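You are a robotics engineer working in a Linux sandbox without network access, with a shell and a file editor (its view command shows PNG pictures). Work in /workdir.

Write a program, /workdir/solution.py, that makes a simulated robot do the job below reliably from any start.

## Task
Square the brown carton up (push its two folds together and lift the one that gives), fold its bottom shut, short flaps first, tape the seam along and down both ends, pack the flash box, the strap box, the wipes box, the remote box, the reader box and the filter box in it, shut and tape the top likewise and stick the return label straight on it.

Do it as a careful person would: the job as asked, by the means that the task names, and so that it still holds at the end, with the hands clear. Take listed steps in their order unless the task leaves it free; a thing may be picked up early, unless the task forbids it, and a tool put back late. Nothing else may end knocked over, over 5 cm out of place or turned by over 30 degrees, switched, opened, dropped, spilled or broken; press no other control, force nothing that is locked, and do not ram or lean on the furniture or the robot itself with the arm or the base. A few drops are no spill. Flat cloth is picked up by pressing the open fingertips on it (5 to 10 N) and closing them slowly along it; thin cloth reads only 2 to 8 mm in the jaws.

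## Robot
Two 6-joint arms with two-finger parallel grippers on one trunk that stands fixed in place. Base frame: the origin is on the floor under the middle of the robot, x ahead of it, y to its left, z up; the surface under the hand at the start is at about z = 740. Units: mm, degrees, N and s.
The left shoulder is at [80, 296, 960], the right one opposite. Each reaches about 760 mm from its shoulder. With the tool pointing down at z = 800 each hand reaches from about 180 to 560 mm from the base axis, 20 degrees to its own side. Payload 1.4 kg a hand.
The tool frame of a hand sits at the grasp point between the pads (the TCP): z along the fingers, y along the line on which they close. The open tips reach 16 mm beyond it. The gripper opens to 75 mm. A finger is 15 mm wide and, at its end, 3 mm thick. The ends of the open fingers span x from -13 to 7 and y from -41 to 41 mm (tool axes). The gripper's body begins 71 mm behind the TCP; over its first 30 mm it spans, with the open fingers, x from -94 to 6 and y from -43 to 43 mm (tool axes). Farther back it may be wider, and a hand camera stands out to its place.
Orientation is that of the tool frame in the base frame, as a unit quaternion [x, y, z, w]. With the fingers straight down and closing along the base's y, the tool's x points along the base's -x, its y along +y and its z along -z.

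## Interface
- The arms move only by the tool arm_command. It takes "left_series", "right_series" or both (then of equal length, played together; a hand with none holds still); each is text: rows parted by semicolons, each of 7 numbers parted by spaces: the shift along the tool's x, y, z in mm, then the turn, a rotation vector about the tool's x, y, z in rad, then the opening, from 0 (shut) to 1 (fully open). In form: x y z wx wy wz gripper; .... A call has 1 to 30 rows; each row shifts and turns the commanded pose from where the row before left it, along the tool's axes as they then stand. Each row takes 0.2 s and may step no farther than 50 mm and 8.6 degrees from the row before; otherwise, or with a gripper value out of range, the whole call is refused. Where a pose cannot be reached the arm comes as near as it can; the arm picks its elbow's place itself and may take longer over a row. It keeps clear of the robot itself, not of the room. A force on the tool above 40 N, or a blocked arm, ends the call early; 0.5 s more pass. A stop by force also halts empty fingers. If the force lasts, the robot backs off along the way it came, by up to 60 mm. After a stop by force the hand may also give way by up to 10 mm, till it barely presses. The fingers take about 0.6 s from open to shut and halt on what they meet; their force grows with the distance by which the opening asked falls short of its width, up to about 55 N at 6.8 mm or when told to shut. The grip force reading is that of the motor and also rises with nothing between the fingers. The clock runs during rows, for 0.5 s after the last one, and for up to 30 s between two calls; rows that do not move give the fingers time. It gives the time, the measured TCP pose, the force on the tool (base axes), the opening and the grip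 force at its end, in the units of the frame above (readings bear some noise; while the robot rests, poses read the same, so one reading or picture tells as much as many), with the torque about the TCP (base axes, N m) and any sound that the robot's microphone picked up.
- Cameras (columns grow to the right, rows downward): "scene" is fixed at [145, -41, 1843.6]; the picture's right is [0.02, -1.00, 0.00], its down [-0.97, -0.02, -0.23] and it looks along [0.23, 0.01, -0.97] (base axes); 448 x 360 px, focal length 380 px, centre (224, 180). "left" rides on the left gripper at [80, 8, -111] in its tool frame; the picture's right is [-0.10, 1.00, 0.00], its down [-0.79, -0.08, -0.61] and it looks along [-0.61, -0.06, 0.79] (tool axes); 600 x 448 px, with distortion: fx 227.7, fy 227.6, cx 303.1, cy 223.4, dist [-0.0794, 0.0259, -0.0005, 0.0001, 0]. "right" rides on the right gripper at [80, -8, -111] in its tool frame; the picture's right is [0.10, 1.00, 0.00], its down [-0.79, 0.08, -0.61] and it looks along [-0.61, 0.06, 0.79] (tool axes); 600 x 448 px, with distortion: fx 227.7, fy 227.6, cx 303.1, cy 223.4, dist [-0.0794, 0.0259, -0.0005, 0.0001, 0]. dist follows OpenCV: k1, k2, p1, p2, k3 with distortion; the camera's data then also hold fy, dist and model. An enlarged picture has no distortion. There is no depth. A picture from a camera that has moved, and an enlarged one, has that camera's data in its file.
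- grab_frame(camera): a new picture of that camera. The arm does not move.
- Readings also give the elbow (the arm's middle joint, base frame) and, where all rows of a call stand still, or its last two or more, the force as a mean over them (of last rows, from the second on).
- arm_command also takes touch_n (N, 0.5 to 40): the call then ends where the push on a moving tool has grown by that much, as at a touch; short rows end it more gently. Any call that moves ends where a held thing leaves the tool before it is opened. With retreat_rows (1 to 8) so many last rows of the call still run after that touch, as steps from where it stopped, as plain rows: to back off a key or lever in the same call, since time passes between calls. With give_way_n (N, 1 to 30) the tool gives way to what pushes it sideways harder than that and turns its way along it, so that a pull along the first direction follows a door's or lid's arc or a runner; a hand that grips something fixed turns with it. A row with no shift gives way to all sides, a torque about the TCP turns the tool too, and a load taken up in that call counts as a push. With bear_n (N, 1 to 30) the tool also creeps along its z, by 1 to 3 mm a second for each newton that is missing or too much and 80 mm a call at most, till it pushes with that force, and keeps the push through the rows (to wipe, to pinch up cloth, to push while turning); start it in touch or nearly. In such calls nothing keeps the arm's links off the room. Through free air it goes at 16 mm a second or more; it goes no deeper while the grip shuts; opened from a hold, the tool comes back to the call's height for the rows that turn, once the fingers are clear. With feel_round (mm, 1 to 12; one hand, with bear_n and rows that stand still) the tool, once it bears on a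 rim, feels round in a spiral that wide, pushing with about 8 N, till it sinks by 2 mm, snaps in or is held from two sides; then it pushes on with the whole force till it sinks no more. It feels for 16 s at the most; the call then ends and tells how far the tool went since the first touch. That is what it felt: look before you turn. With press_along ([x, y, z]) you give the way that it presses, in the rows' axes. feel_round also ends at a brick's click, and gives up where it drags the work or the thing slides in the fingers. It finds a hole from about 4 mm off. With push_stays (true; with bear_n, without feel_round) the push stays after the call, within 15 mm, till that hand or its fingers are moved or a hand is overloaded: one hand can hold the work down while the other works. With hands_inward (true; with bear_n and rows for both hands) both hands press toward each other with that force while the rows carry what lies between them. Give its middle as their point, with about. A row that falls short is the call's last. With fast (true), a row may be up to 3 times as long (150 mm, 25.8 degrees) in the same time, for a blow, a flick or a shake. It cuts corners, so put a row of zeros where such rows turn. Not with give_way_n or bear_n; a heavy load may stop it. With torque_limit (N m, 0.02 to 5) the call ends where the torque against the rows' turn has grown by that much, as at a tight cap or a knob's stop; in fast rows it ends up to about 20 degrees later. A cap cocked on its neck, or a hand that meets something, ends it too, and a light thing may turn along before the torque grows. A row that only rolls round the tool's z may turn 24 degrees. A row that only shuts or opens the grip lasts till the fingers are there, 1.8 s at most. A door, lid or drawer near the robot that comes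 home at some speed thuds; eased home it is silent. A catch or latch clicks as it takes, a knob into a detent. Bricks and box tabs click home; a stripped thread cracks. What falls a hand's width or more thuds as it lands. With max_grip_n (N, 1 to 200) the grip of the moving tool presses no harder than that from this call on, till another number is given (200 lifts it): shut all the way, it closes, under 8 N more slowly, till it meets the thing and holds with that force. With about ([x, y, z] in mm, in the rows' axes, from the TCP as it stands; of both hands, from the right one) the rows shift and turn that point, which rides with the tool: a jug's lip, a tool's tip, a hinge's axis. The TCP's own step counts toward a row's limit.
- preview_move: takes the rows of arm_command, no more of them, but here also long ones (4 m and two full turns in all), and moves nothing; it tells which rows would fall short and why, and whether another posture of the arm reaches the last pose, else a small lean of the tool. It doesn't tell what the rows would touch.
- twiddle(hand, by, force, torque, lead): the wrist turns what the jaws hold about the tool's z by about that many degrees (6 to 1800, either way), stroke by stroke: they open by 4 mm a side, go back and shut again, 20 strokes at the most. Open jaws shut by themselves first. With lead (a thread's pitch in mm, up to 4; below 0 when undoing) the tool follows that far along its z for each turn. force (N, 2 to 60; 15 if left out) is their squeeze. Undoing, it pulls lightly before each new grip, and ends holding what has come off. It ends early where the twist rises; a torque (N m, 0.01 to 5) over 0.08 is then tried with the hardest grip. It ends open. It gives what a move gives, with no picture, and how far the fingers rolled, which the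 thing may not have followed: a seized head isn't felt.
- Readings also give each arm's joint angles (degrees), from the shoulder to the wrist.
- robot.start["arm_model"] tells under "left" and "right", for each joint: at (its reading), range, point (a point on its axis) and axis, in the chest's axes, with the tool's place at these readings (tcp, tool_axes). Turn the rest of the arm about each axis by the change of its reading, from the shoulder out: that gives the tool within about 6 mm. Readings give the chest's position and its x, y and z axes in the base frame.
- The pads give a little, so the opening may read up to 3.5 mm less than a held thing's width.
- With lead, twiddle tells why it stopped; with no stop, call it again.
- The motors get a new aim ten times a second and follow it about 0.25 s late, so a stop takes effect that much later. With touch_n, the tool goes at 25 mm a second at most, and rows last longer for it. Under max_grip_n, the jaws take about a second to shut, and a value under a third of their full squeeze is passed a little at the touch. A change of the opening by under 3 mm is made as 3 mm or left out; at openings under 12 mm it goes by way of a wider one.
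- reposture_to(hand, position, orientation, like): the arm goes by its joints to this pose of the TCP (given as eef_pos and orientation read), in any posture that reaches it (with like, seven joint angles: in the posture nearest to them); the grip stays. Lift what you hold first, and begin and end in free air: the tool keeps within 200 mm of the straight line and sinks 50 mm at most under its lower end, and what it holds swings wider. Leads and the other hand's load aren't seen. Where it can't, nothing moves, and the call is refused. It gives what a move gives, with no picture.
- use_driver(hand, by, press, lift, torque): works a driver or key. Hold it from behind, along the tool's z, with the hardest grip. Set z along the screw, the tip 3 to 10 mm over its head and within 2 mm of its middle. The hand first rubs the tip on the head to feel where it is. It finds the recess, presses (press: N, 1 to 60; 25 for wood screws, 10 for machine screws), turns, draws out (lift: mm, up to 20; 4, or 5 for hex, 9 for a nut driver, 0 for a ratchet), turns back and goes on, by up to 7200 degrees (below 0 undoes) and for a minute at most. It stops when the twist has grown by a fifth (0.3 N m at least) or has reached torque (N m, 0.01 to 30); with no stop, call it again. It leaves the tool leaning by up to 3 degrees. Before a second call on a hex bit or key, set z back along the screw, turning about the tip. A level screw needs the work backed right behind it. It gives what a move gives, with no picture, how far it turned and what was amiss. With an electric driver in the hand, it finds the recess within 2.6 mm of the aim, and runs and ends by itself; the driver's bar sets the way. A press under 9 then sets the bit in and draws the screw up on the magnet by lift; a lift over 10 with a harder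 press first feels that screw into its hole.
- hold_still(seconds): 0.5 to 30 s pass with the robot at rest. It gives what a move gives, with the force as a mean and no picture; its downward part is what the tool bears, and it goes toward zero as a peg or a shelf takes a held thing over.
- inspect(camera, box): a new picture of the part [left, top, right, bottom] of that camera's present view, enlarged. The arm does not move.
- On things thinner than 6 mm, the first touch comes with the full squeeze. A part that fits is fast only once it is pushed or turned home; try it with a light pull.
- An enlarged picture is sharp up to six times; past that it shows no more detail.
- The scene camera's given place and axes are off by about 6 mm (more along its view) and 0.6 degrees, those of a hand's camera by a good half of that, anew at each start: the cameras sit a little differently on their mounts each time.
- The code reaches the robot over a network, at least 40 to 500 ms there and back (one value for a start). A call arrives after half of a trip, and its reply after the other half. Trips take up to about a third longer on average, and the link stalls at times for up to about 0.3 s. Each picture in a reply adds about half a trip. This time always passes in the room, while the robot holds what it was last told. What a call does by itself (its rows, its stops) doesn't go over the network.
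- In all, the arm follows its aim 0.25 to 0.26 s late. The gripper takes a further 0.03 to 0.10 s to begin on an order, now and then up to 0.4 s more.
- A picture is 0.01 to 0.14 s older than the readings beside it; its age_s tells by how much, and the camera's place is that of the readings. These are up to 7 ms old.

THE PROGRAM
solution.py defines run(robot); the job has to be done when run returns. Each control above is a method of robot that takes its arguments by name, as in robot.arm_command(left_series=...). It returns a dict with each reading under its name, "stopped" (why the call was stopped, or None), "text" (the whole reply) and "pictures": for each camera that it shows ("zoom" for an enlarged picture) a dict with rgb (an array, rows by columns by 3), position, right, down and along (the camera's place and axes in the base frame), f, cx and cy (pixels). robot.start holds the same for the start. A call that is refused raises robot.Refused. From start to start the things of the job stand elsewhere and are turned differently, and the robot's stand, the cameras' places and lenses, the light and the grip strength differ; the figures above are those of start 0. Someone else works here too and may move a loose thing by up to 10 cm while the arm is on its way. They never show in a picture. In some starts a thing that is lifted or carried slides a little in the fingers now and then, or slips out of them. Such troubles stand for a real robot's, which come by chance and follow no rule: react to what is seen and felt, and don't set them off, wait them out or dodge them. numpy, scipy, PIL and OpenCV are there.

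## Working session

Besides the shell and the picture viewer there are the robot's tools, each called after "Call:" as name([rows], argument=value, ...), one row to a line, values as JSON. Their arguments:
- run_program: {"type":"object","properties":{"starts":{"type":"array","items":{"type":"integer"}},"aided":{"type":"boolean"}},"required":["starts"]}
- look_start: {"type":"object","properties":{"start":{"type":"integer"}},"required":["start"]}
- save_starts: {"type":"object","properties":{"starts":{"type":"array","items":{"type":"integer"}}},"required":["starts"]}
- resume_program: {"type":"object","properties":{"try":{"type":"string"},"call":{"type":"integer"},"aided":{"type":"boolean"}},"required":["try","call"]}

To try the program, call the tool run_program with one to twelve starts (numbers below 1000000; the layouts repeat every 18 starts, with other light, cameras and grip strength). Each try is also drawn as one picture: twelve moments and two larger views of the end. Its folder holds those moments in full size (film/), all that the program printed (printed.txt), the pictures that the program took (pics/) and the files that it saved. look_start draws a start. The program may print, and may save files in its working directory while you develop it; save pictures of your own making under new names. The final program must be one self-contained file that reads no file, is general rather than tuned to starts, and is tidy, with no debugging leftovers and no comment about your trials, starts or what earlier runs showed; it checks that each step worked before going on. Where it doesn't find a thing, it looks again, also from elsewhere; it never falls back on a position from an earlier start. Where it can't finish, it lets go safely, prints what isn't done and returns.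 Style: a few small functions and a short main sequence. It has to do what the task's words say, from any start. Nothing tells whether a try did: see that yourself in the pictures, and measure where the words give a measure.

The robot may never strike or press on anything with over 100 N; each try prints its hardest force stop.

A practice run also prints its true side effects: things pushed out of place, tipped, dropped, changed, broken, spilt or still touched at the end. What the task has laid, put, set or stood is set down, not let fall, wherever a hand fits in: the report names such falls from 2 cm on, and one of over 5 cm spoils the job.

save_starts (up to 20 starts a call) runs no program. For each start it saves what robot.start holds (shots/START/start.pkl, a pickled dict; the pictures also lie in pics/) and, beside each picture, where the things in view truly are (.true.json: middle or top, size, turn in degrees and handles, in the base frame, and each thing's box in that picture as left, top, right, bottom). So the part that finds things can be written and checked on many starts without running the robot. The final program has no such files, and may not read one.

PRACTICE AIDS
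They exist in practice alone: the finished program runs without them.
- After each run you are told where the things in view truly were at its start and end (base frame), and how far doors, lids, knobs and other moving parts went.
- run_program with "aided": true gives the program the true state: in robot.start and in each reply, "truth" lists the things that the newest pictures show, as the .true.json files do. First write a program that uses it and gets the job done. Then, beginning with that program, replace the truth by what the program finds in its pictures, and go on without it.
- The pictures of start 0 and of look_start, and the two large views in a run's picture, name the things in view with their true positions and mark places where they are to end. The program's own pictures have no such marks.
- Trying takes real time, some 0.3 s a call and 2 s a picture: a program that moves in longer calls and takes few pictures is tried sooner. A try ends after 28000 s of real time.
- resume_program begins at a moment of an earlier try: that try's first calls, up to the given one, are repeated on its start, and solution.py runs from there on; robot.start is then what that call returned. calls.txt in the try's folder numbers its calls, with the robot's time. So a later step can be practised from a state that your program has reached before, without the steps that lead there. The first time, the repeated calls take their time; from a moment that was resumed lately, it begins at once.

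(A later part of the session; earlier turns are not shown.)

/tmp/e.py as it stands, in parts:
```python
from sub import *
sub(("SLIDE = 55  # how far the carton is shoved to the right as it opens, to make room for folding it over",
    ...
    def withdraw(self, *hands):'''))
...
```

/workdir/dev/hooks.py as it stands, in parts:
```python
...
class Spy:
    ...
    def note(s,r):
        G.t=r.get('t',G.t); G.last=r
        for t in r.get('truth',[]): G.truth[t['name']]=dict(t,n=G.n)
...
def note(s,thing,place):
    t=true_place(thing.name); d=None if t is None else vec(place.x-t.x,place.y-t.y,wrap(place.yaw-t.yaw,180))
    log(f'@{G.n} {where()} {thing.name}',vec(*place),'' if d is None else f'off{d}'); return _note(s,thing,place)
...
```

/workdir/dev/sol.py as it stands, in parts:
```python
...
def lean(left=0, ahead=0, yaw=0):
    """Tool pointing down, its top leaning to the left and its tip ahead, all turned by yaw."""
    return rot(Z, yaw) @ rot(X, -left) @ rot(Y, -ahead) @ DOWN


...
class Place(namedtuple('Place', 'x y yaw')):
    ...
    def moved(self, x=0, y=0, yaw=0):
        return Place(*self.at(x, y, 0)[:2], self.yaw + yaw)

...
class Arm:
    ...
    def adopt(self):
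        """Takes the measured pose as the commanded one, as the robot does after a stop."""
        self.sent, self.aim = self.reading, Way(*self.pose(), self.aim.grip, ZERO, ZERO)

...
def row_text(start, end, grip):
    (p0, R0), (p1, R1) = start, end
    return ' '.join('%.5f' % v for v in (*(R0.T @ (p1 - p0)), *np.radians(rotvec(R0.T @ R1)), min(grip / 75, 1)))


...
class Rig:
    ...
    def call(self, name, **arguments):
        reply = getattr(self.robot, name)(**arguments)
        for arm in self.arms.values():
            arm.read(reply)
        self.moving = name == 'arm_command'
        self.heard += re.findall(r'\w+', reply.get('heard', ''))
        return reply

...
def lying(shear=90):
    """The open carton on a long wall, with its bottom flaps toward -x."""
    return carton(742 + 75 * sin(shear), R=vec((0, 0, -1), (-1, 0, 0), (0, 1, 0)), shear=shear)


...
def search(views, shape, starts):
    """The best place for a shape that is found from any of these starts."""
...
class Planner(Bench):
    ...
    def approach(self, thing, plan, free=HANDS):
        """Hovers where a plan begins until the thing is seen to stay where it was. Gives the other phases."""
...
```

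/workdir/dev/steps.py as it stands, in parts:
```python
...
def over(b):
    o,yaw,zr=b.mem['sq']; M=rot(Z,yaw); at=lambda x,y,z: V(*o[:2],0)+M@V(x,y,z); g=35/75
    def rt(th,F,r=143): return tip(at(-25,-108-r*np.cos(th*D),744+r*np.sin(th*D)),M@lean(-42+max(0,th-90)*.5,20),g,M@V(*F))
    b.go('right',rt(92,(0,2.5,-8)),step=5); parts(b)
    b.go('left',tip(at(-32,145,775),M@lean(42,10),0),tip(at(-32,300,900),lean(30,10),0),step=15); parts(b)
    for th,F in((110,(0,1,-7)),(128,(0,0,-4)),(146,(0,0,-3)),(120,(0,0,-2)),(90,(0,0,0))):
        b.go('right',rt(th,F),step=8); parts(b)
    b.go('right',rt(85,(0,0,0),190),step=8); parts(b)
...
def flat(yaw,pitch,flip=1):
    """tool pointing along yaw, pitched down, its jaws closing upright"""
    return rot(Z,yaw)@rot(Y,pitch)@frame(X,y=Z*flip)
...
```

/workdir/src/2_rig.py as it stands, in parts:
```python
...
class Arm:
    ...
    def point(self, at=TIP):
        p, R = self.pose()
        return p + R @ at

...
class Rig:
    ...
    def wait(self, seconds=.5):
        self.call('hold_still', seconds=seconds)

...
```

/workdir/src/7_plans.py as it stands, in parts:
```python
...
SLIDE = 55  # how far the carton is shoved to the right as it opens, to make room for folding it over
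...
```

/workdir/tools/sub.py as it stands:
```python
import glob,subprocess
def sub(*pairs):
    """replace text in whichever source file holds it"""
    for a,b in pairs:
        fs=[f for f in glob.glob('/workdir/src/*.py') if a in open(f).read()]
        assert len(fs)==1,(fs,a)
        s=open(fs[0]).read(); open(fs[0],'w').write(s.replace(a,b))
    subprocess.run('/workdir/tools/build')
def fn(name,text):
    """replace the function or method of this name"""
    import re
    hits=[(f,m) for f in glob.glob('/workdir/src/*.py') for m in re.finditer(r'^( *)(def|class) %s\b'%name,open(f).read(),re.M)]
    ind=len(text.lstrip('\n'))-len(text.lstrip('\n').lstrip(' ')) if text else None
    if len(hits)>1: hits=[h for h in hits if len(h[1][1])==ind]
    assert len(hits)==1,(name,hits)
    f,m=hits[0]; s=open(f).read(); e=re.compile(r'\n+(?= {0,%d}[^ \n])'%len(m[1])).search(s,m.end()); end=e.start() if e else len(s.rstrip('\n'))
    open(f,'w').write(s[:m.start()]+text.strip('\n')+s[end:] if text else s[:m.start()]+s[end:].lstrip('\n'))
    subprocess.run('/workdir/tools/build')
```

```bash
cd /workdir; cat > tools/ll <<'E'
#!/bin/bash
# ll [start] [from-pattern] [lines]: log of the newest run
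sed 's/  */ /g; s/\[ /[/g; s/ \]/]/g; s/\. / /g; s/\.\]/]/g; s/ q\[[^]]*\]/'"${Q:+&}"'/' $(/workdir/tools/last $1)/log.txt | sed -n "/${2:-.}/,\$p" | grep -vE "${V:-travel}" | cut -c1-${W:-170} | head -${3:-60}
E
chmod +x tools/ll; tools/ll 11
```

```text
RESTORED /workdir/runs/093_start11/s_turn_gun.pk miss 0.6
@137 carton [537.9 142.5 23] off[-4.2 -3 1]
@138 square/approach/find carton [537.9 143.5 22.5] off[-4.2 -2 0.5]
@144 square/approach/find carton [538.9 143.5 23] off[-3.2 -2 1]
#145 t=212.5 square/approach l p[458.8 243.3 834.7] e[2.6 2.4 4.7] F[-0.1 -0.3 0.4] w0.0 
#145 t=212.5 square/approach r p[611.4 -124.1 831.9] e[0.4 -0.5 1.9] F[-2.9 -0.3 -0.6] w35.0 
#146 t=214.3 square l p[457.8 243 757.7] e[1.5 2.1 2.7] F[-0.3 0.3 -0.2] w0.0 
#146 t=214.3 square r p[613 -123.7 759.8] e[2 -0.1 4.8] F[0.2 -0.5 1.1] w35.0 
>> bbf=0 bw=178 fbf=0 ftf=0 lbf=0 ltf=0 lw=2 rbf=-0 rw=2 in[473 198 818]
#148 t=215.6 square l p[458.6 242.9 751.5] e[-0 0 -0] F[0.4 0 -0.1] w0.0 stopped in row 2 (left hand): the force on the tool changed by as much 
#149 t=217.6 square r p[606.2 -106.9 755.8] e[-0 0 0] F[-0.7 0.4 0.3] w35.0 stopped in row 3 (right hand): the force on the tool changed by as muc 
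#150 t=219.3 square l p[458.9 241.3 751.2] e[0.7 5 -0.3] F[-0.1 1.1 2.7] w0.0 
#150 t=219.3 square r p[589.1 -91.1 748] e[-15.3 16.9 -8.8] F[0.4 -0.1 -0.6] w35.0 
>> bbf=0 bw=178 fbf=0 ftf=0 lbf=0 ltf=0 lw=2 rbf=-0 rw=2 in[474 197 818]
#152 t=226.1 square l p[465.6 199.1 752.7] e[-3.7 -11 1.2] F[-1.6 -0.6 0.1] w0.0 
#152 t=226.1 square r p[568.6 -37.6 875.4] e[-17.2 26.7 -6.3] F[0.1 1.1 -0.2] w35.0 
#153 t=228.3 square l p[477.4 178.5 752.9] e[-2.7 -6.3 1.4] F[-0.3 0.6 0.9] w0.0 
#153 t=228.3 square r p[557.7 -6.8 895.9] e[-11.6 18.5 -5.8] F[-1.5 -1.7 -0.1] w35.0 
>> bbf=0 bw=178 fbf=0 ftf=0 lbf=0 ltf=0 lw=2 rbf=-0 rw=2 in[481 185 818]
#155 t=230.2 square r p[548.2 -18.7 835.7] e[-23.9 -4.6 -51.2] F[-4.8 -0.6 -0.1] w35.0 
>> bbf=0 bw=178 fbf=0 ftf=0 lbf=0 ltf=0 lw=2 rbf=-0 rw=2 in[481 185 818]
#157 t=234.7 square l p[412.9 342.5 925.7] e[0.8 -2.4 -4.3] F[1.2 0.1 0.4] w0.0 
>> bbf=0 btf=0 bw=178 fbf=0 lbf=0 ltf=0 lw=2 rbf=-0 rtf=-0 rw=2 in[481 185 818]
#159 t=239.1 square r p[519.2 80.4 803] e[-8.5 -10 -21] F[-0.4 0.1 0] w35.0 
>> bbf=0 btf=0 bw=178 fbf=0 lbf=0 lw=2 rbf=-0 rtf=-0 rw=2 in[481 185 818]
#162 t=247.5 square r p[579.3 -30.7 939.4] e[0.4 -0.5 -2.1] F[-4 -0.1 -1] w35.0 
>> bbf=0 btf=0 bw=178 fbf=0 lbf=0 lw=2 rbf=-0 rtf=-0 rw=2 in[481 185 818]
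@163 square carton [560.4 92.8 23] 
=== square call 166 t=256.5 cpu 2 wall 55
```

```bash
cd /workdir; grep -rhoE "stopped in row.{60,}" runs/*/printed.txt runs/*/log.txt 2>/dev/null | sed -E 's/[0-9]+(\.[0-9]+)?/N/g' | awk '{k=substr($0,1,75); if(length($0)>length(b[k])) b[k]=$0} END{for(k in b) print substr(b[k],1,420)}' | head -12; grep -n "stopped" dev/lib.py | cut -c1-260
```

```text
stopped in row N (right hand): the force on the tool changed by as much as was asked; the commanded pose now lies on the row's line, as far along as the tool got {'stopped in row N (right hand)': "the force on the tool changed by as much as was asked; the commanded pose now lies on the row's line, as far along as the tool got"}
stopped in row N (left hand): the force on the tool changed by as much as was asked; the commanded pose now lies on the row's line, as far along as the tool got {'stopped in row N (left hand)': "the force on the tool changed by as much as was asked; the commanded pose now lies on the row's line, as far along as the tool got"}
72:            extra={k:v for k,v in s.last.items() if not k.startswith(('left','right','chest')) and k not in('t','text','stopped','pictures','truth') and not k.startswith('stop')}
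73:            s.log(f"#{s.n} t={s.last['t']} {tag} {h[0]} tip{p+R@TIP} e{p-s.cmd[h][0]} r{rv(R@s.cmd[h][1].T)/D} F{s.F(h)} w{s.width(h)} q{np.round(s.q(h)).astype(int)}",(s.last['stopped'] or '').replace('stopped in ','').split('; the commanded pose now lies 
88:            if r['stopped']:
90:                m=re.search(r'in row (\d+)',r['stopped'])
92:                    if m and "row's line" in r['stopped']:
99:                if not r['stopped']: s.anchor(h)
101:            if r['stopped']: return r['stopped']
```

```bash
cd /workdir; cat > tools/ed <<'E'
#!/bin/bash
# runs a python edit script from stdin with sub() and fn() at hand
cd /workdir/tools; { echo "from sub import *"; cat; } | python3 -
E
chmod +x tools/ed; tail -n +2 /tmp/e.py | tools/ed; tools/ed <<'E'
fn('play','''
    def play(self, rows, options):
        poses = {arm: [arm.sent] + [pose for _, pose in rows[arm]] for arm in rows}
        series = {arm.hand + '_series': ';'.join(row_text(before, pose, way.grip)
                                                 for before, (way, pose) in zip(poses[arm], rows[arm])) for arm in rows}
        reply = self.call('arm_command', **series, **options)
        stopped = reply['stopped']
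        row = stopped and "row's line" in stopped and re.search(r'in row (\\d+)', stopped)
        for arm in rows:
            arm.aim, arm.sent = rows[arm][-1]
            if stopped or any(key.startswith(arm.hand + ' hand out of reach') for key in reply):
                arm.adopt()
            if row:
                (start, _), (end, R) = poses[arm][int(row[1]) - 1:int(row[1]) + 1]
                line = end - start
                arm.sent = start + line * ((arm.reading[0] - start) @ line) / max(line @ line, 1e-6), R
        return stopped
''')
E
grep -c "def steer" dev/sol.py
```

```text
1
```

Call:
resume_program(try="093_start11", call=137, aided=true)

```text
start 11: the program ran to its end; ended at 268 s after 40 calls; force stops 0; side effects: none; picture: runs/098_start11/film.png
truly, at the start (base frame, mm): brown carton middle [514.0, 215.0, 742.0], turned -68.0 degrees; flash box middle [635.0, 508.0, 764.0], turned -91.0 degrees; brown carton inside top [473.0, 198.0, 818.0], turned -68.0 degrees; strap box middle [634.0, 418.0, 760.0], turned -91.0 degrees; wipes box middle [430.0, 511.0, 758.0], turned -91.0 degrees; remote box middle [421.0, 422.0, 757.0], turned -91.0 degrees; reader box middle [524.0, 420.0, 755.0], turned -91.0 degrees; filter box middle [530.0, 510.0, 754.0], turned -91.0 degrees; return label middle [624.0, -329.0, 815.0], turned -89.0 degrees; brown carton back bottom flap middle [489.0, 42.0, 751.0], turned to 0.0 degrees (shut 90.0, open 0.0); brown carton front bottom flap middle [432.0, 181.0, 742.0], turned to 0.0 degrees (shut 90.0, open 0.0); brown carton right bottom flap middle [506.0, 11.0, 744.0], turned to -0.0 degrees (shut 90.0, open 0.0); brown carton left bottom flap middle [422.0, 215.0,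 748.0], turned to 0.0 degrees (shut 90.0, open 0.0); red tape gun middle [514.0, -129.0, 769.0], turned 7.0 degrees; brown carton back wall middle [571.0, 76.0, 751.0], turned to 178.0 degrees (shut 90.0, open 0.0); brown carton left wall middle [501.0, 247.0, 748.0], turned to 2.0 degrees (shut 90.0, open 0.0)
truly, at the end (base frame, mm): flash box middle [635.0, 508.0, 764.0], turned -91.0 degrees; brown carton inside top [521.0, 78.0, 818.0], turned -59.0 degrees; strap box middle [634.0, 418.0, 760.0], turned -91.0 degrees; wipes box middle [430.0, 512.0, 758.0], turned -91.0 degrees; remote box middle [421.0, 422.0, 757.0], turned -91.0 degrees; reader box middle [524.0, 420.0, 755.0], turned -91.0 degrees; filter box middle [530.0, 510.0, 754.0], turned -91.0 degrees; return label middle [624.0, -329.0, 815.0], turned -89.0 degrees; red tape gun middle [411.0, -290.0, 769.0], turned 70.0 degrees
truly, parts that move: brown carton back bottom flap turns from 90 (shut) to 0 (open) degrees: 0 at the start, 0 to 0 on the way, 0 at the end; brown carton front bottom flap turns from 90 (shut) to 0 (open) degrees: 0 at the start, 0 to 0.1 on the way, 0.1 at the end; brown carton right bottom flap turns from 90 (shut) to 0 (open) degrees: -0 at the start, -0 to -0 on the way, -0 at the end; brown carton left bottom flap turns from 90 (shut) to 0 (open) degrees: 0 at the start, 0 to 0 on the way, -0 at the end; brown carton back wall turns from 90 (shut) to 0 (open) degrees: 178 at the start, 45 to 178 on the way, 90.2 at the end; brown carton left wall turns from 90 (shut) to 0 (open) degrees: 2 at the start, 2 to 135 on the way, 89.8 at the end; brown carton left top flap turns from 90 (shut) to 0 (open) degrees: 0 at the start, 0 to 0 on the way, 0 at the end;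 brown carton front top flap turns from 90 (shut) to 0 (open) degrees: 0 at the start, 0 to 0 on the way, 0 at the end
```

```bash
cd /workdir; tools/ll 11 '#146'
```

```text
#146 t=214.5 square l p[442.3 313.1 757.8] e[1.2 1.6 2.8] F[0 0.6 0.9] w0.0 
#146 t=214.5 square r p[592.8 -51.3 760.8] e[3 0.9 5.8] F[0.2 0.2 0.5] w35.0 
>> bbf=0 bw=178 fbf=0 lbf=0 ltf=0 lw=2 rbf=-0 rtf=-0 rw=2 in[473 198 818]
#148 t=216.3 square/touch l p[442.3 313.1 741.8] e[-0 0 -0] F[-0.1 -0.5 0.8] w0.0 stopped in row 2 (left hand): the force on the tool changed by as much 
#149 t=218.2 square/touch r p[594.7 -37.4 755.7] e[0 0 0] F[-0.9 0.3 0.3] w35.0 stopped in row 2 (right hand): the force on the tool changed by as muc 
#150 t=219.2 square l p[442 312.7 741.5] e[-0.2 3.9 -0.3] F[-0.1 1.2 3.3] w0.0 
>> bbf=0 bw=178 fbf=0 lbf=0 ltf=0 lw=2 rbf=-0 rtf=-0 rw=2 in[473 198 818]
#152 t=220.1 square/steer r p[592.8 -51.3 747.4] e[2.9 0.8 -4.1] F[1.9 0.6 -1.3] w35.0 
#153 t=220.9 square/steer r p[591.9 -53.9 748.8] e[2 -1.7 -6.8] F[0.1 -0.2 -0.3] w35.0 
#154 t=221.7 square/steer r p[591.4 -53 751.8] e[1.6 -0.8 -6.5] F[1.1 0.5 -1.4] w35.0 
#155 t=222.4 square/steer r p[589.5 -45.4 753.2] e[2.6 -0.6 -5.1] F[1.4 -0.9 -0.1] w35.0 
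#156 t=223.2 square/steer r p[589.4 -46.2 752.3] e[2.6 -1.4 -4.4] F[-0.9 -0.8 0.2] w35.0 
#157 t=224.0 square/steer r p[588.6 -40.9 753.7] e[3.6 -0.7 -3] F[1.5 0 -1.4] w35.0 
#158 t=224.8 square/steer r p[587.1 -40.4 751.6] e[2.1 -0.2 -2.8] F[0.1 -0.5 -0.3] w35.0 
#159 t=225.6 square/steer r p[584.9 -35.8 750.7] e[2.2 -1.2 -3.8] F[-0.6 0 1.4] w35.0 
#160 t=231.3 square l p[443.3 302.4 741.9] e[-0.4 -2.7 0.1] F[-1.3 5.6 3.6] w0.0 
#160 t=231.3 square r p[570.8 19.4 863.7] e[3.6 16.1 14.2] F[2.1 -4 1.5] w35.2 
>> bbf=0 bw=128 fbf=0 lbf=0 ltf=0 lw=52 rbf=-0 rtf=-0 rw=52 in[474 193 819]
#162 t=236.1 square l p[442.9 303 741.5] e[-0.9 -2.1 1.5] F[-2.4 1.4 4.9] w0.0 
#162 t=236.1 square r p[526 106.6 901.6] e[-2.9 10 8.2] F[-0.8 -1.5 0.3] w35.1 
>> bbf=0 btf=0 bw=87 fbf=0 lbf=0 ltf=0 lw=93 rbf=-0 rtf=-0 rw=93 in[473 192 822]
#164 t=237.8 square r p[524.8 124.6 906.8] e[-6.4 14.9 19.9] F[-0.1 0.1 9.9] w34.5 
>> bbf=0 btf=0 bw=81 fbf=0 lbf=0 ltf=0 lw=99 rbf=-0 rtf=-0 rw=99 in[473 192 822]
#166 t=241.7 square l p[459.1 259.1 771.8] e[-6.1 6.7 -3.2] F[-2.8 4.4 -0.2] w0.0 
#166 t=241.7 square r p[570.2 57 906.7] e[16.3 2.9 19.7] F[0.3 -3.2 6.3] w34.8 
>> bbf=0 btf=0 bw=99 fbf=0 lbf=0 ltf=0 lw=81 rbf=-0 rtf=-0 rw=81 in[494 153 818]
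#168 t=245.6 square l p[397.9 411 927.8] e[-2.6 0.4 -2.2] F[-0.4 -1.6 -0.4] w0.0 
>> bbf=0 btf=0 bw=99 fbf=0 lbf=0 ltf=0 lw=81 rbf=-0 rtf=-0 rw=81 in[494 153 818]
#170 t=249.9 square r p[519.2 165.6 860.3] e[8.2 6.4 36.4] F[-3.1 -4.4 8.2] w34.8 
>> bbf=0 btf=0 bw=45 fbf=0 lbf=0 lw=135 rbf=-0 rtf=-0 rw=135 in[504 142 818]
#173 t=258.4 square r p[559.5 37.8 934.2] e[-1 -0.1 -7.3] F[-2.8 -1.7 -0.7] w35.0 
>> bbf=0 btf=0 bw=90 fbf=0 lbf=-0 lw=90 rbf=-0 rtf=-0 rw=90 in[521 78 818]
@174 square carton [534.2 157.3 22.2] 
=== square call 177 t=267.9 cpu 2 wall 81
```

```bash
cd /workdir; tools/ed <<'E'
fn('squaring','''
def squaring(flat, along=-28, left_aside=36, left=10, right_aside=46, right=26):
    """The left hand stops one fold, and the right one pushes the other against it, lifts it and folds it over."""
    def stop(y, z, push=0, down=0):
        return Way(flat.at(along, 185 + y, TABLE + z), lean(left_aside, left, flat.yaw), 0, flat.R @ (0, -push, -down))

    def poke(y, z, push=0, down=0, steeper=0):
        return Way(flat.at(along, y - 185, TABLE + z), lean(steeper - right_aside, right, flat.yaw), 35,
                   flat.R @ (0, push, -down), vec(6, -17.5, 16.5))

    def fold(angle, push, down=0, slide=0):
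        return poke(151 - slide - 150 * cos(angle), 3.5 + 150 * sin(angle), push, down, max(angle - 80, 0) / 2.5)

    def arc(*stops):
        return dict(step=6, left=[stop(1, 0, push, 4) for _, push, _ in stops], right=[fold(*at) for at in stops])

    along = np.clip(along, -38, 30)
    return (dict(left=[stop(8, 90)], right=[poke(-15, 90)]), dict(left=[stop(8, 15)], right=[poke(-15, 15)]),
            dict(left=[stop(5, 0, 0, 3)], right=[poke(-15, 9.5), poke(-7, 9.5), poke(-2, 9.5), poke(4, 9.5)]),
            arc((2.5, 5, 0), (5, 9, 0), (8, 17, 0), (12, 17, 0), (18, 12, 0), (30, 6, 0), (45, 4, 0)),
            arc((60, 3, 1), (75, 2, 3), (90, 1.5, 6)),
            dict(step=8, left=[stop(14, 8), stop(14, 35), stop(4, 35), stop(4 - SLIDE, 35, 3)],
                 right=[*3 * [fold(90, 1.5, 6)], fold(90, 1, 5, SLIDE)]),
            dict(left=[stop(30 - SLIDE, 45), stop(175 - SLIDE, 190)]),
            dict(step=8, right=[fold(angle, push, down, SLIDE) for angle, push, down in
                                ((105, 1, 7), (120, 0, 6), (136, 0, 5))]),
            dict(step=8, right=[fold(120, 0, 3, SLIDE), fold(105, 0, 1, SLIDE), fold(97, 0, 0, SLIDE).but(12 * Z),
                                fold(90, 0, 0, SLIDE).but(55 * Z)]))
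''')
E
echo '{"until":"tape_bottom","peeks":["square","shut_bottom","tape_bottom"]}' > dev/cfg.json
```

```text
(no output)
```

Call:
resume_program(try="093_start11", call=137, aided=true)

```text
start 11: the program ran to its end; ended at 299 s after 70 calls; force stops 0; side effects: none; picture: runs/099_start11/film.png
truly, at the start (base frame, mm): brown carton middle [514.0, 215.0, 742.0], turned -68.0 degrees; flash box middle [635.0, 508.0, 764.0], turned -91.0 degrees; brown carton inside top [473.0, 198.0, 818.0], turned -68.0 degrees; strap box middle [634.0, 418.0, 760.0], turned -91.0 degrees; wipes box middle [430.0, 511.0, 758.0], turned -91.0 degrees; remote box middle [421.0, 422.0, 757.0], turned -91.0 degrees; reader box middle [524.0, 420.0, 755.0], turned -91.0 degrees; filter box middle [530.0, 510.0, 754.0], turned -91.0 degrees; return label middle [624.0, -329.0, 815.0], turned -89.0 degrees; brown carton back bottom flap middle [489.0, 42.0, 751.0], turned to 0.0 degrees (shut 90.0, open 0.0); brown carton front bottom flap middle [432.0, 181.0, 742.0], turned to 0.0 degrees (shut 90.0, open 0.0); brown carton right bottom flap middle [506.0, 11.0, 744.0], turned to -0.0 degrees (shut 90.0, open 0.0); brown carton left bottom flap middle [422.0, 215.0, 748.0], turned to 0.0 degrees (shut 90.0, open 0.0); red tape gun middle [514.0, -129.0, 769.0], turned 7.0 degrees; brown carton back wall middle [571.0, 76.0, 751.0], turned to 178.0 degrees (shut 90.0, open 0.0); brown carton left wall middle [501.0, 247.0, 748.0], turned to 2.0 degrees (shut 90.0, open 0.0)
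truly, at the end (base frame, mm): flash box middle [634.0, 513.0, 764.0], turned -91.0 degrees; brown carton inside top [465.0, 209.0, 818.0], turned -69.0 degrees; strap box middle [633.0, 423.0, 760.0], turned -91.0 degrees; wipes box middle [429.0, 515.0, 758.0], turned -90.0 degrees; remote box middle [420.0, 425.0, 757.0], turned -90.0 degrees; reader box middle [523.0, 424.0, 755.0], turned -90.0 degrees; filter box middle [529.0, 514.0, 754.0], turned -90.0 degrees; return label middle [624.0, -329.0, 815.0], turned -89.0 degrees; brown carton back bottom flap middle [472.0, 65.0, 806.0], turned to 0.0 degrees (shut 90.0, open 0.0); brown carton right bottom flap middle [491.0, 27.0, 772.0], turned to -0.0 degrees (shut 90.0, open 0.0); brown carton back wall middle [555.0, 96.0, 806.0], turned to 156.4 degrees (shut 90.0, open 0.0); brown carton back top flap middle [638.0, 128.0, 806.0], turned to 0.0 degrees (shut 90.0, open 0.0); brown carton front bottom flap middle [423.0, 193.0, 742.0], turned to 0.1 degrees (shut 90.0, open 0.0); brown carton left bottom flap middle [412.0, 234.0, 776.0], turned to 0.0 degrees (shut 90.0, open 0.0); red tape gun middle [411.0, -290.0, 769.0], turned 70.0 degrees; brown carton left wall middle [492.0, 264.0, 776.0], turned to 23.6 degrees (shut 90.0, open 0.0)
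truly, parts that move: brown carton back bottom flap turns from 90 (shut) to 0 (open) degrees: 0 at the start, 0 to 0 on the way, 0 at the end; brown carton front bottom flap turns from 90 (shut) to 0 (open) degrees: 0 at the start, 0 to 0.1 on the way, 0.1 at the end; brown carton right bottom flap turns from 90 (shut) to 0 (open) degrees: -0 at the start, -0 to -0 on the way, -0 at the end; brown carton left bottom flap turns from 90 (shut) to 0 (open) degrees: 0 at the start, 0 to 0 on the way, 0 at the end; brown carton back wall turns from 90 (shut) to 0 (open) degrees: 178 at the start, 92.5 to 178 on the way, 156.4 at the end; brown carton left wall turns from 90 (shut) to 0 (open) degrees: 2 at the start, 2 to 87.5 on the way, 23.6 at the end; brown carton left top flap turns from 90 (shut) to 0 (open) degrees: 0 at the start, 0 to 0.9 on the way, 0.9 at the end; brown carton front top flap turns from 90 (shut) to 0 (open) degrees: 0 at the start, 0 to 0 on the way, 0 at the end
```

```bash
cd /workdir; W=150 tools/ll 11 '#160' 110
```

```text
(no output)
```

```bash
cd /workdir; W=150 tools/ll 11 '#15[89]' 40
```

```text
#158 t=225.1 square/steer r p[577 -37.9 753.6] e[1.8 -1.3 -6.1] F[-0.2 0.1 0] w35.0 
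#159 t=230.7 square l p[432.7 301 741.7] e[-2 -1.4 -0.6] F[-0.7 3 3.6] w0.0 
#159 t=230.7 square r p[581.2 -14.7 851.8] e[21.7 -15.9 2.3] F[2.6 -7.1 1.9] w35.4 
>> bbf=0 bw=169 fbf=0 lbf=0 ltf=0 lw=11 rbf=-0 rtf=-0 rw=11 in[465 212 839]
#161 t=235.7 square l p[432.9 301.5 741.1] e[-1.8 -0.9 1.1] F[-0.6 1.4 5.8] w0.0 
#161 t=235.7 square r p[530.3 92.6 895.4] e[11.4 -6.6 1.9] F[-0.2 -3 5.2] w34.8 
>> bbf=0 bw=92 fbf=0 lbf=0 ltf=1 lw=88 rbf=-0 rw=88 in[474 194 820]
#163 t=239.6 square l p[451.7 260.3 770.9] e[-4.8 10.5 -4.1] F[-3.7 4.8 1.7] w0.0 
#163 t=239.6 square r p[562.7 26.7 888.7] e[20.8 -17.1 -4.8] F[1.8 -2.3 5.1] w35.0 
>> bbf=0 bw=108 fbf=0 lbf=0 ltf=1 lw=72 rbf=-0 rw=72 in[489 160 818]
#165 t=243.5 square l p[392.7 407.3 926.3] e[1.5 -0.4 -3.7] F[-0.6 0 0.4] w0.0 
>> bbf=0 btf=0 bw=146 fbf=0 lbf=0 ltf=1 lw=34 rbf=-0 rtf=-0 rw=34 in[466 202 818]
#167 t=248.0 square r p[490.7 123.4 812.8] e[-9.9 -20 -34.9] F[-2.7 -3.1 -0.4] w35.0 
>> bbf=0 btf=0 bw=156 fbf=0 lbf=0 lw=24 rbf=-0 rtf=-0 rw=24 in[465 209 818]
#170 t=256.1 square r p[544.2 43 949.8] e[2.3 -0.8 1.3] F[3.5 1.8 0.9] w35.0 
>> bbf=0 btf=0 bw=156 fbf=0 lbf=0 lw=24 rbf=-0 rtf=-0 rw=24 in[465 209 818]
@171 square carton [533.6 158.3 22.5] 
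=== square call 174 t=265.5 cpu 2 wall 67
@176 stand_up/find carton [517.8 144.6 112] lbf=0 front[507 225 742] -69.0 tilt 0 in[465 209 818]
@177 stand_up/tip/find carton [518.3 143.6 111.2] lbf=0 front[507 225 742] -69.0 tilt 0 in[465 209 818]
@178 tip/approach/find carton [518.8 143.6 111.5] lbf=0 front[507 225 742] -69.0 tilt 0 in[465 209 818]
@186 tip/approach/find carton [520.8 139.6 112.2] bbf=0 btf=0 bw=156 fbf=0 lbf=0 lw=24 rbf=-0 rtf=-0 rw=24 front[507 225 742] -69.0 tilt 0 in[465 209 
@193 tip/approach/find carton [521.3 139.6 111.8] bbf=0 btf=0 bw=156 fbf=0 lbf=0 lw=24 rbf=-0 rtf=-0 rw=24 front[507 225 742] -69.0 tilt 0 in[465 209 
@200 tip/approach/find carton [520.3 139.6 111.8] bbf=0 btf=0 bw=156 fbf=0 lbf=0 lw=24 rbf=-0 rtf=-0 rw=24 front[507 225 742] -69.0 tilt 0 in[465 209 
@207 tip/approach/find carton [518.8 143.6 110.8] bbf=0 btf=0 bw=156 fbf=0 lbf=0 lw=24 rbf=-0 rtf=-0 rw=24 front[507 225 742] -69.0 tilt 0 in[465 209 
^^^^^^^^^^^^^^
 File "/workdir/dev/exp.py", line 8, in run
 getattr(job,name)(); save(job,name)
 ~~~~~~~~~~~~~~~~~^^
 File "/workdir/dev/sol.py", line 1501, in stand_up
 self.tip(CARRY, lying(), lying(), self.middle(400, 0), 25,
 ~~~~~~~~^^^^^^^^^^^^^^^^^^^^^^^^^^^^^^^^^^^^^^^^^^^^^^^^^^
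 lambda place, pitch=64: tipping(STAND_UP, place, place.moved(yaw=-90), pitch)[:3])
 ^^^^^^^^^^^^^^^^^^^^^^^^^^^^^^^^^^^^^^^^^^^^^^^^^^^^^^^^^^^^^^^^^^^^^^^^^^^^^^^^^^
 File "/workdir/dev/sol.py", line 1393, in tip
 self.do(*self.approach(thing, lambda place, pitch=pitch: tipping(kind, place, end, pitch)))
 ~~~~~~~~~~~~~^^^^^^^^^^^^^^^^^^^^^^^^^^^^^^^^^^^^^^^^^^^^^^^^^^^^^^^^^^^^^^^^^^^^
 File "/workdir/dev/sol.py", line 1325, in approach
 raise Failed(f'the {thing.name} does not stay where it is')
sol.Failed: the carton does not stay where it is
```

View /workdir/runs/099_start11/film.png

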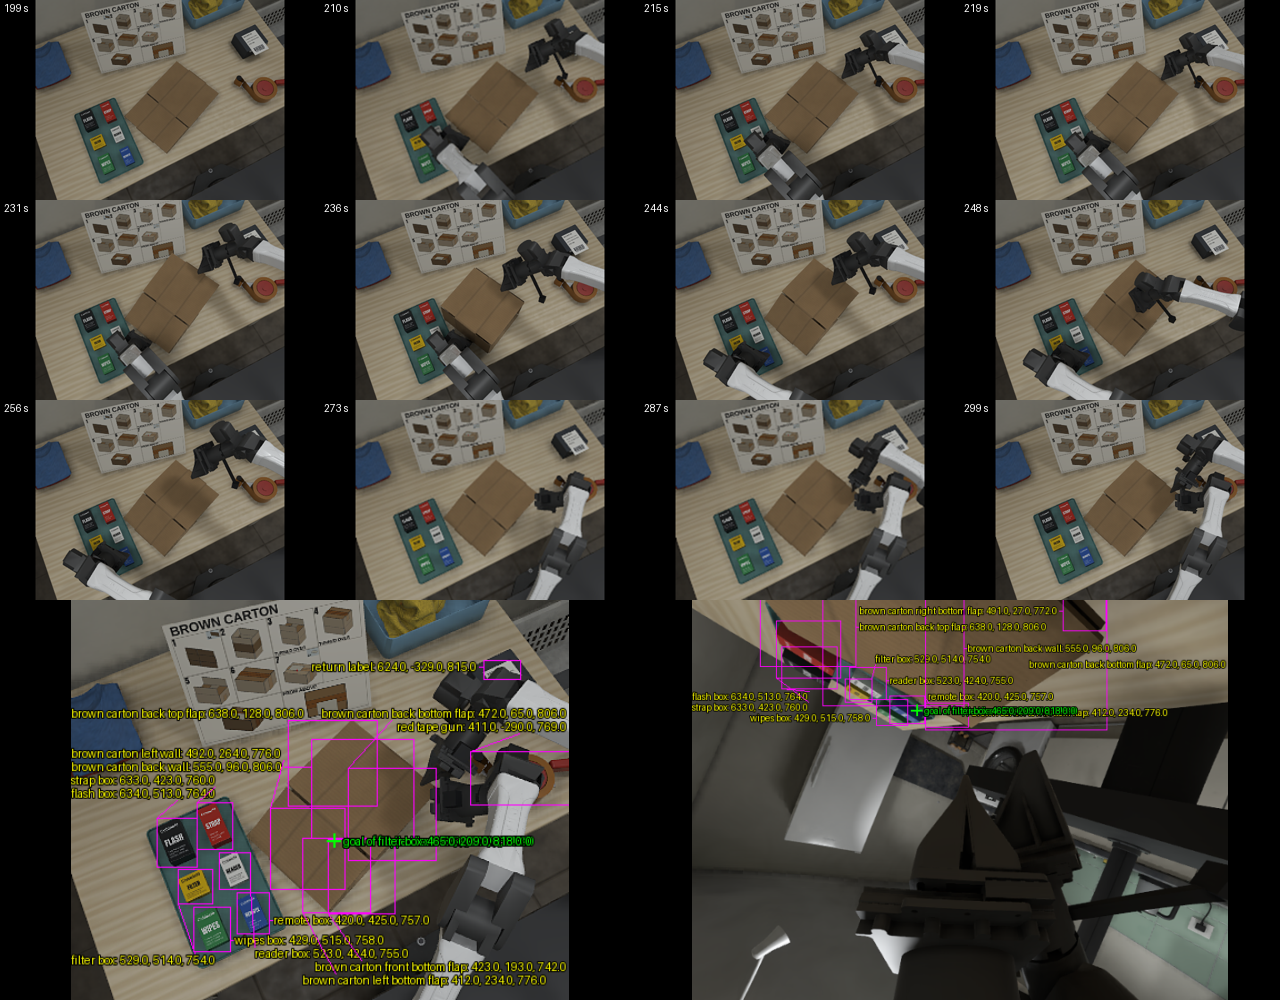

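```bash
cd /workdir; tools/ed <<'E'
sub(('left_aside=36, left=10','left_aside=44, left=10'),
('''(18, 12, 0), (30, 6, 0), (45, 4, 0)),
            arc((60, 3, 1), (75, 2, 3), (90, 1.5, 6)),
            dict(step=8, left=[stop(14, 8), stop(14, 35), stop(4, 35), stop(4 - SLIDE, 35, 3)],
                 right=[*3 * [fold(90, 1.5, 6)], fold(90, 1, 5, SLIDE)]),
            dict(left=[stop(30 - SLIDE, 45), stop(175 - SLIDE, 190)]),
            dict(step=8, right=[fold(angle, push, down, SLIDE) for angle, push, down in
                                ((105, 1, 7), (120, 0, 6), (136, 0, 5))]),''',
'''(18, 15, 0), (30, 9, 0), (45, 6, 0)),
            arc((60, 4, 1), (75, 3.5, 3), (90, 3, 7), (99, 1.5, 12)),
            dict(step=8, left=[stop(14, 8), stop(18, 30), stop(8, 30, 3), stop(8 - SLIDE, 30, 6), stop(8 - SLIDE, 30, 3)],
                 right=[*2 * [fold(99, 1.5, 12)], fold(99, 2, 6), fold(99, 2, 6, SLIDE), fold(100, 1.5, 12, SLIDE)]),
            dict(left=[stop(30 - SLIDE, 45), stop(175 - SLIDE, 190)]),
            dict(step=8, right=[fold(angle, 0, down, SLIDE) for angle, down in ((110, 11), (122, 8), (136, 6))]),'''))
E
```

```text
(no output)
```

Call:
resume_program(try="093_start11", call=137, aided=true)

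```text
start 11: the program ran to its end; ended at 223 s after 18 calls; force stops 0; side effects: none; picture: runs/100_start11/film.png
truly, at the start (base frame, mm): brown carton middle [514.0, 215.0, 742.0], turned -68.0 degrees; flash box middle [635.0, 508.0, 764.0], turned -91.0 degrees; brown carton inside top [473.0, 198.0, 818.0], turned -68.0 degrees; strap box middle [634.0, 418.0, 760.0], turned -91.0 degrees; wipes box middle [430.0, 511.0, 758.0], turned -91.0 degrees; remote box middle [421.0, 422.0, 757.0], turned -91.0 degrees; reader box middle [524.0, 420.0, 755.0], turned -91.0 degrees; filter box middle [530.0, 510.0, 754.0], turned -91.0 degrees; return label middle [624.0, -329.0, 815.0], turned -89.0 degrees; brown carton back bottom flap middle [489.0, 42.0, 751.0], turned to 0.0 degrees (shut 90.0, open 0.0); brown carton front bottom flap middle [432.0, 181.0, 742.0], turned to 0.0 degrees (shut 90.0, open 0.0); brown carton right bottom flap middle [506.0, 11.0, 744.0], turned to -0.0 degrees (shut 90.0, open 0.0); brown carton left bottom flap middle [422.0, 215.0, 748.0], turned to 0.0 degrees (shut 90.0, open 0.0); red tape gun middle [514.0, -129.0, 769.0], turned 7.0 degrees; brown carton back wall middle [571.0, 76.0, 751.0], turned to 178.0 degrees (shut 90.0, open 0.0); brown carton left wall middle [501.0, 247.0, 748.0], turned to 2.0 degrees (shut 90.0, open 0.0)
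truly, at the end (base frame, mm): flash box middle [635.0, 508.0, 764.0], turned -91.0 degrees; brown carton inside top [473.0, 198.0, 818.0], turned -68.0 degrees; strap box middle [634.0, 418.0, 760.0], turned -91.0 degrees; wipes box middle [430.0, 511.0, 758.0], turned -91.0 degrees; remote box middle [421.0, 422.0, 757.0], turned -91.0 degrees; reader box middle [524.0, 420.0, 755.0], turned -91.0 degrees; filter box middle [530.0, 510.0, 754.0], turned -91.0 degrees; return label middle [624.0, -329.0, 815.0], turned -89.0 degrees; brown carton right wall middle [584.0, 43.0, 744.0], turned to 2.0 degrees (shut 90.0, open 0.0); brown carton left wall middle [501.0, 247.0, 748.0], turned to 2.0 degrees (shut 90.0, open 0.0); brown carton left bottom flap middle [422.0, 215.0, 748.0], turned to 0.0 degrees (shut 90.0, open 0.0); brown carton right bottom flap middle [506.0, 11.0, 744.0], turned to -0.0 degrees (shut 90.0, open 0.0); brown carton back wall middle [571.0, 76.0, 751.0], turned to 178.0 degrees (shut 90.0, open 0.0); brown carton right top flap middle [663.0, 76.0, 744.0], turned to -0.0 degrees (shut 90.0, open 0.0); brown carton left top flap middle [580.0, 279.0, 748.0], turned to 0.0 degrees (shut 90.0, open 0.0); brown carton back bottom flap middle [489.0, 42.0, 751.0], turned to 0.0 degrees (shut 90.0, open 0.0)
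truly, parts that move: brown carton back bottom flap turns from 90 (shut) to 0 (open) degrees: 0 at the start, 0 to 0 on the way, 0 at the end; brown carton front bottom flap turns from 90 (shut) to 0 (open) degrees: 0 at the start, 0 to 0 on the way, 0 at the end; brown carton right bottom flap turns from 90 (shut) to 0 (open) degrees: -0 at the start, -0 to -0 on the way, -0 at the end; brown carton left bottom flap turns from 90 (shut) to 0 (open) degrees: 0 at the start, 0 to 0 on the way, 0 at the end; brown carton back wall turns from 90 (shut) to 0 (open) degrees: 178 at the start, 178 to 178 on the way, 178 at the end; brown carton left wall turns from 90 (shut) to 0 (open) degrees: 2 at the start, 2 to 2 on the way, 2 at the end; brown carton left top flap turns from 90 (shut) to 0 (open) degrees: 0 at the start, 0 to 0 on the way, 0 at the end; brown carton front top flap turns from 90 (shut) to 0 (open) degrees: 0 at the start, 0 to 0 on the way, 0 at the end
```

```bash
cd /workdir; W=150 V='travel|steer' tools/ll 11 '#149' 110
```

```text
(no output)
```

```bash
cd /workdir; W=190 Q=1 V='travel' tools/ll 11 '#14[4-9]' 110
```

```text
@150 square/approach/find carton [540.9 144.5 22.2] off[-1.2 -1 0.2]
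#151 t=217.9 square/approach l p[460.6 319.9 833.6] e[2.2 0.7 3.6] F[0.3 0.3 -0.1] w0.0 q[19 34 101 31 37 -13] 
#151 t=217.9 square/approach r p[609.1 -43.3 832.1] e[1.9 1.2 2.1] F[-2.5 -0.6 0.5] w35.0 q[15 58 62 15 -37 24] 
#152 t=219.7 square l p[460.2 320.8 758.3] e[1.8 1.6 3.3] F[-0.1 0.9 0.8] w0.0 q[19 45 104 18 37 -13] 
#152 t=219.7 square r p[609.6 -43.3 759.8] e[2.4 1.2 4.8] F[-1.1 -0.2 0] w35.0 q[15 66 64 6 -37 24] 
>> bbf=0 bw=178 lbf=0 ltf=0 lw=2 rbf=-0 rtf=-0 rw=2 in[473 198 818]
#154 t=221.5 square/touch l p[458.7 320.5 741.6] e[0 0 0] F[-0.1 0.2 0.4] w0.0 q[19 47 104 16 37 -13] stopped in row 2 (left hand): the force on the tool changed by as much 
#155 t=223.1 square/touch r p[609.3 -41.3 743] e[2.1 3.2 13] F[-0.1 -0.9 1] w35.0 q[15 68 64 3 -37 24] 
Traceback (most recent call last):
 File "solution.py", line 4, in run
 try: exp.run(hooks.Spy(robot))
 ~~~~~~~^^^^^^^^^^^^^^^^^^
 File "/workdir/dev/exp.py", line 8, in run
 getattr(job,name)(); save(job,name)
 ~~~~~~~~~~~~~~~~~^^
 File "/workdir/dev/sol.py", line 1377, in square
 rise = {hand: self.touch(hand, *low[hand]) - TABLE for hand in HANDS}
 ~~~~~~~~~~^^^^^^^^^^^^^^^^^^
 File "/workdir/dev/sol.py", line 1345, in touch
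 raise Failed(f'the {hand} hand touches nothing')
sol.Failed: the right hand touches nothing
```

```bash
cd /workdir; tools/ed <<'E'
fn('touch','')
sub(('''dict(left=[stop(8, 15)], right=[poke(-15, 15)]),
            dict(left=[stop(5, 0, 0, 3)], right=[poke(-15, 9.5), poke(-7, 9.5), poke(-2, 9.5), poke(4, 9.5)]),''',
'''
            dict(step=10, left=[stop(7, 12), stop(7, 0), stop(7, 0, 0, 4)],
                 right=[poke(-15, 12), poke(-15, 0), poke(-15, 0, 0, 3)]),
            dict(right=[poke(-15, 8.7), poke(-7, 8.7), poke(-2, 8.7), poke(4, 8.7)]),'''),('right=[poke(-15, 90)]), \n','right=[poke(-15, 90)]),\n'))
fn('square','''
    def square(self):
        touch, near, crack, *rest, back = self.approach(FLAT, squaring)
        self.do(touch)
        rise = self.right.point(self.right.aim.at)[2] - TABLE - 1.3
        self.steer(RIGHT, [way.but(rise * Z) for way in near[RIGHT]], Z)
        self.do(crack, *rest)
        self.wait(2)
        self.do(back)
        self.note(lying(), self.places['carton'].moved(0, 75 - SLIDE))
        self.withdraw()
''')
E
grep -n "poke(-15, 90)" -A3 src/7_plans.py
```

```text
31:    return (dict(left=[stop(8, 90)], right=[poke(-15, 90)]),
32-            dict(step=10, left=[stop(7, 12), stop(7, 0), stop(7, 0, 0, 4)],
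33-                 right=[poke(-15, 12), poke(-15, 0), poke(-15, 0, 0, 3)]),
34-            dict(right=[poke(-15, 8.7), poke(-7, 8.7), poke(-2, 8.7), poke(4, 8.7)]),
```

Call:
resume_program(try="093_start11", call=137, aided=true)

```text
start 11: the program ran to its end; ended at 407 s after 109 calls; force stops 0; side effects: none; picture: runs/101_start11/film.png
truly, at the start (base frame, mm): brown carton middle [514.0, 215.0, 742.0], turned -68.0 degrees; flash box middle [635.0, 508.0, 764.0], turned -91.0 degrees; brown carton inside top [473.0, 198.0, 818.0], turned -68.0 degrees; strap box middle [634.0, 418.0, 760.0], turned -91.0 degrees; wipes box middle [430.0, 511.0, 758.0], turned -91.0 degrees; remote box middle [421.0, 422.0, 757.0], turned -91.0 degrees; reader box middle [524.0, 420.0, 755.0], turned -91.0 degrees; filter box middle [530.0, 510.0, 754.0], turned -91.0 degrees; return label middle [624.0, -329.0, 815.0], turned -89.0 degrees; brown carton back bottom flap middle [489.0, 42.0, 751.0], turned to 0.0 degrees (shut 90.0, open 0.0); brown carton front bottom flap middle [432.0, 181.0, 742.0], turned to 0.0 degrees (shut 90.0, open 0.0); brown carton right bottom flap middle [506.0, 11.0, 744.0], turned to -0.0 degrees (shut 90.0, open 0.0); brown carton left bottom flap middle [422.0, 215.0, 748.0], turned to 0.0 degrees (shut 90.0, open 0.0); red tape gun middle [514.0, -129.0, 769.0], turned 7.0 degrees; brown carton back wall middle [571.0, 76.0, 751.0], turned to 178.0 degrees (shut 90.0, open 0.0); brown carton left wall middle [501.0, 247.0, 748.0], turned to 2.0 degrees (shut 90.0, open 0.0)
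truly, at the end (base frame, mm): brown carton middle [331.0, 23.0, 866.0], turned -82.0 degrees; flash box middle [635.0, 508.0, 764.0], turned -91.0 degrees; brown carton inside top [407.0, 33.0, 911.0], turned -82.0 degrees; strap box middle [634.0, 418.0, 760.0], turned -91.0 degrees; wipes box middle [430.0, 511.0, 758.0], turned -91.0 degrees; remote box middle [421.0, 422.0, 757.0], turned -91.0 degrees; reader box middle [524.0, 420.0, 755.0], turned -91.0 degrees; filter box middle [530.0, 510.0, 754.0], turned -91.0 degrees; return label middle [624.0, -329.0, 815.0], turned -89.0 degrees
truly, parts that move: brown carton back bottom flap turns from 90 (shut) to 0 (open) degrees: 0 at the start, -1.5 to 0 on the way, -1.2 at the end; brown carton front bottom flap turns from 90 (shut) to 0 (open) degrees: 0 at the start, -1.5 to 1.4 on the way, -1.5 at the end; brown carton right bottom flap turns from 90 (shut) to 0 (open) degrees: -0 at the start, -0 to 143.5 on the way, 86.5 at the end; brown carton left bottom flap turns from 90 (shut) to 0 (open) degrees: 0 at the start, 0 to 145.9 on the way, 87.9 at the end; brown carton back wall turns from 90 (shut) to 0 (open) degrees: 178 at the start, 45 to 178 on the way, 92.6 at the end; brown carton left wall turns from 90 (shut) to 0 (open) degrees: 2 at the start, 2 to 135 on the way, 87.4 at the end; brown carton left top flap turns from 90 (shut) to 0 (open) degrees: 0 at the start, 0 to 0.3 on the way, 0.3 at the end; brown carton front top flap turns from 90 (shut) to 0 (open) degrees: 0 at the start, 0 to 0.3 on the way, 0.2 at the end
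```

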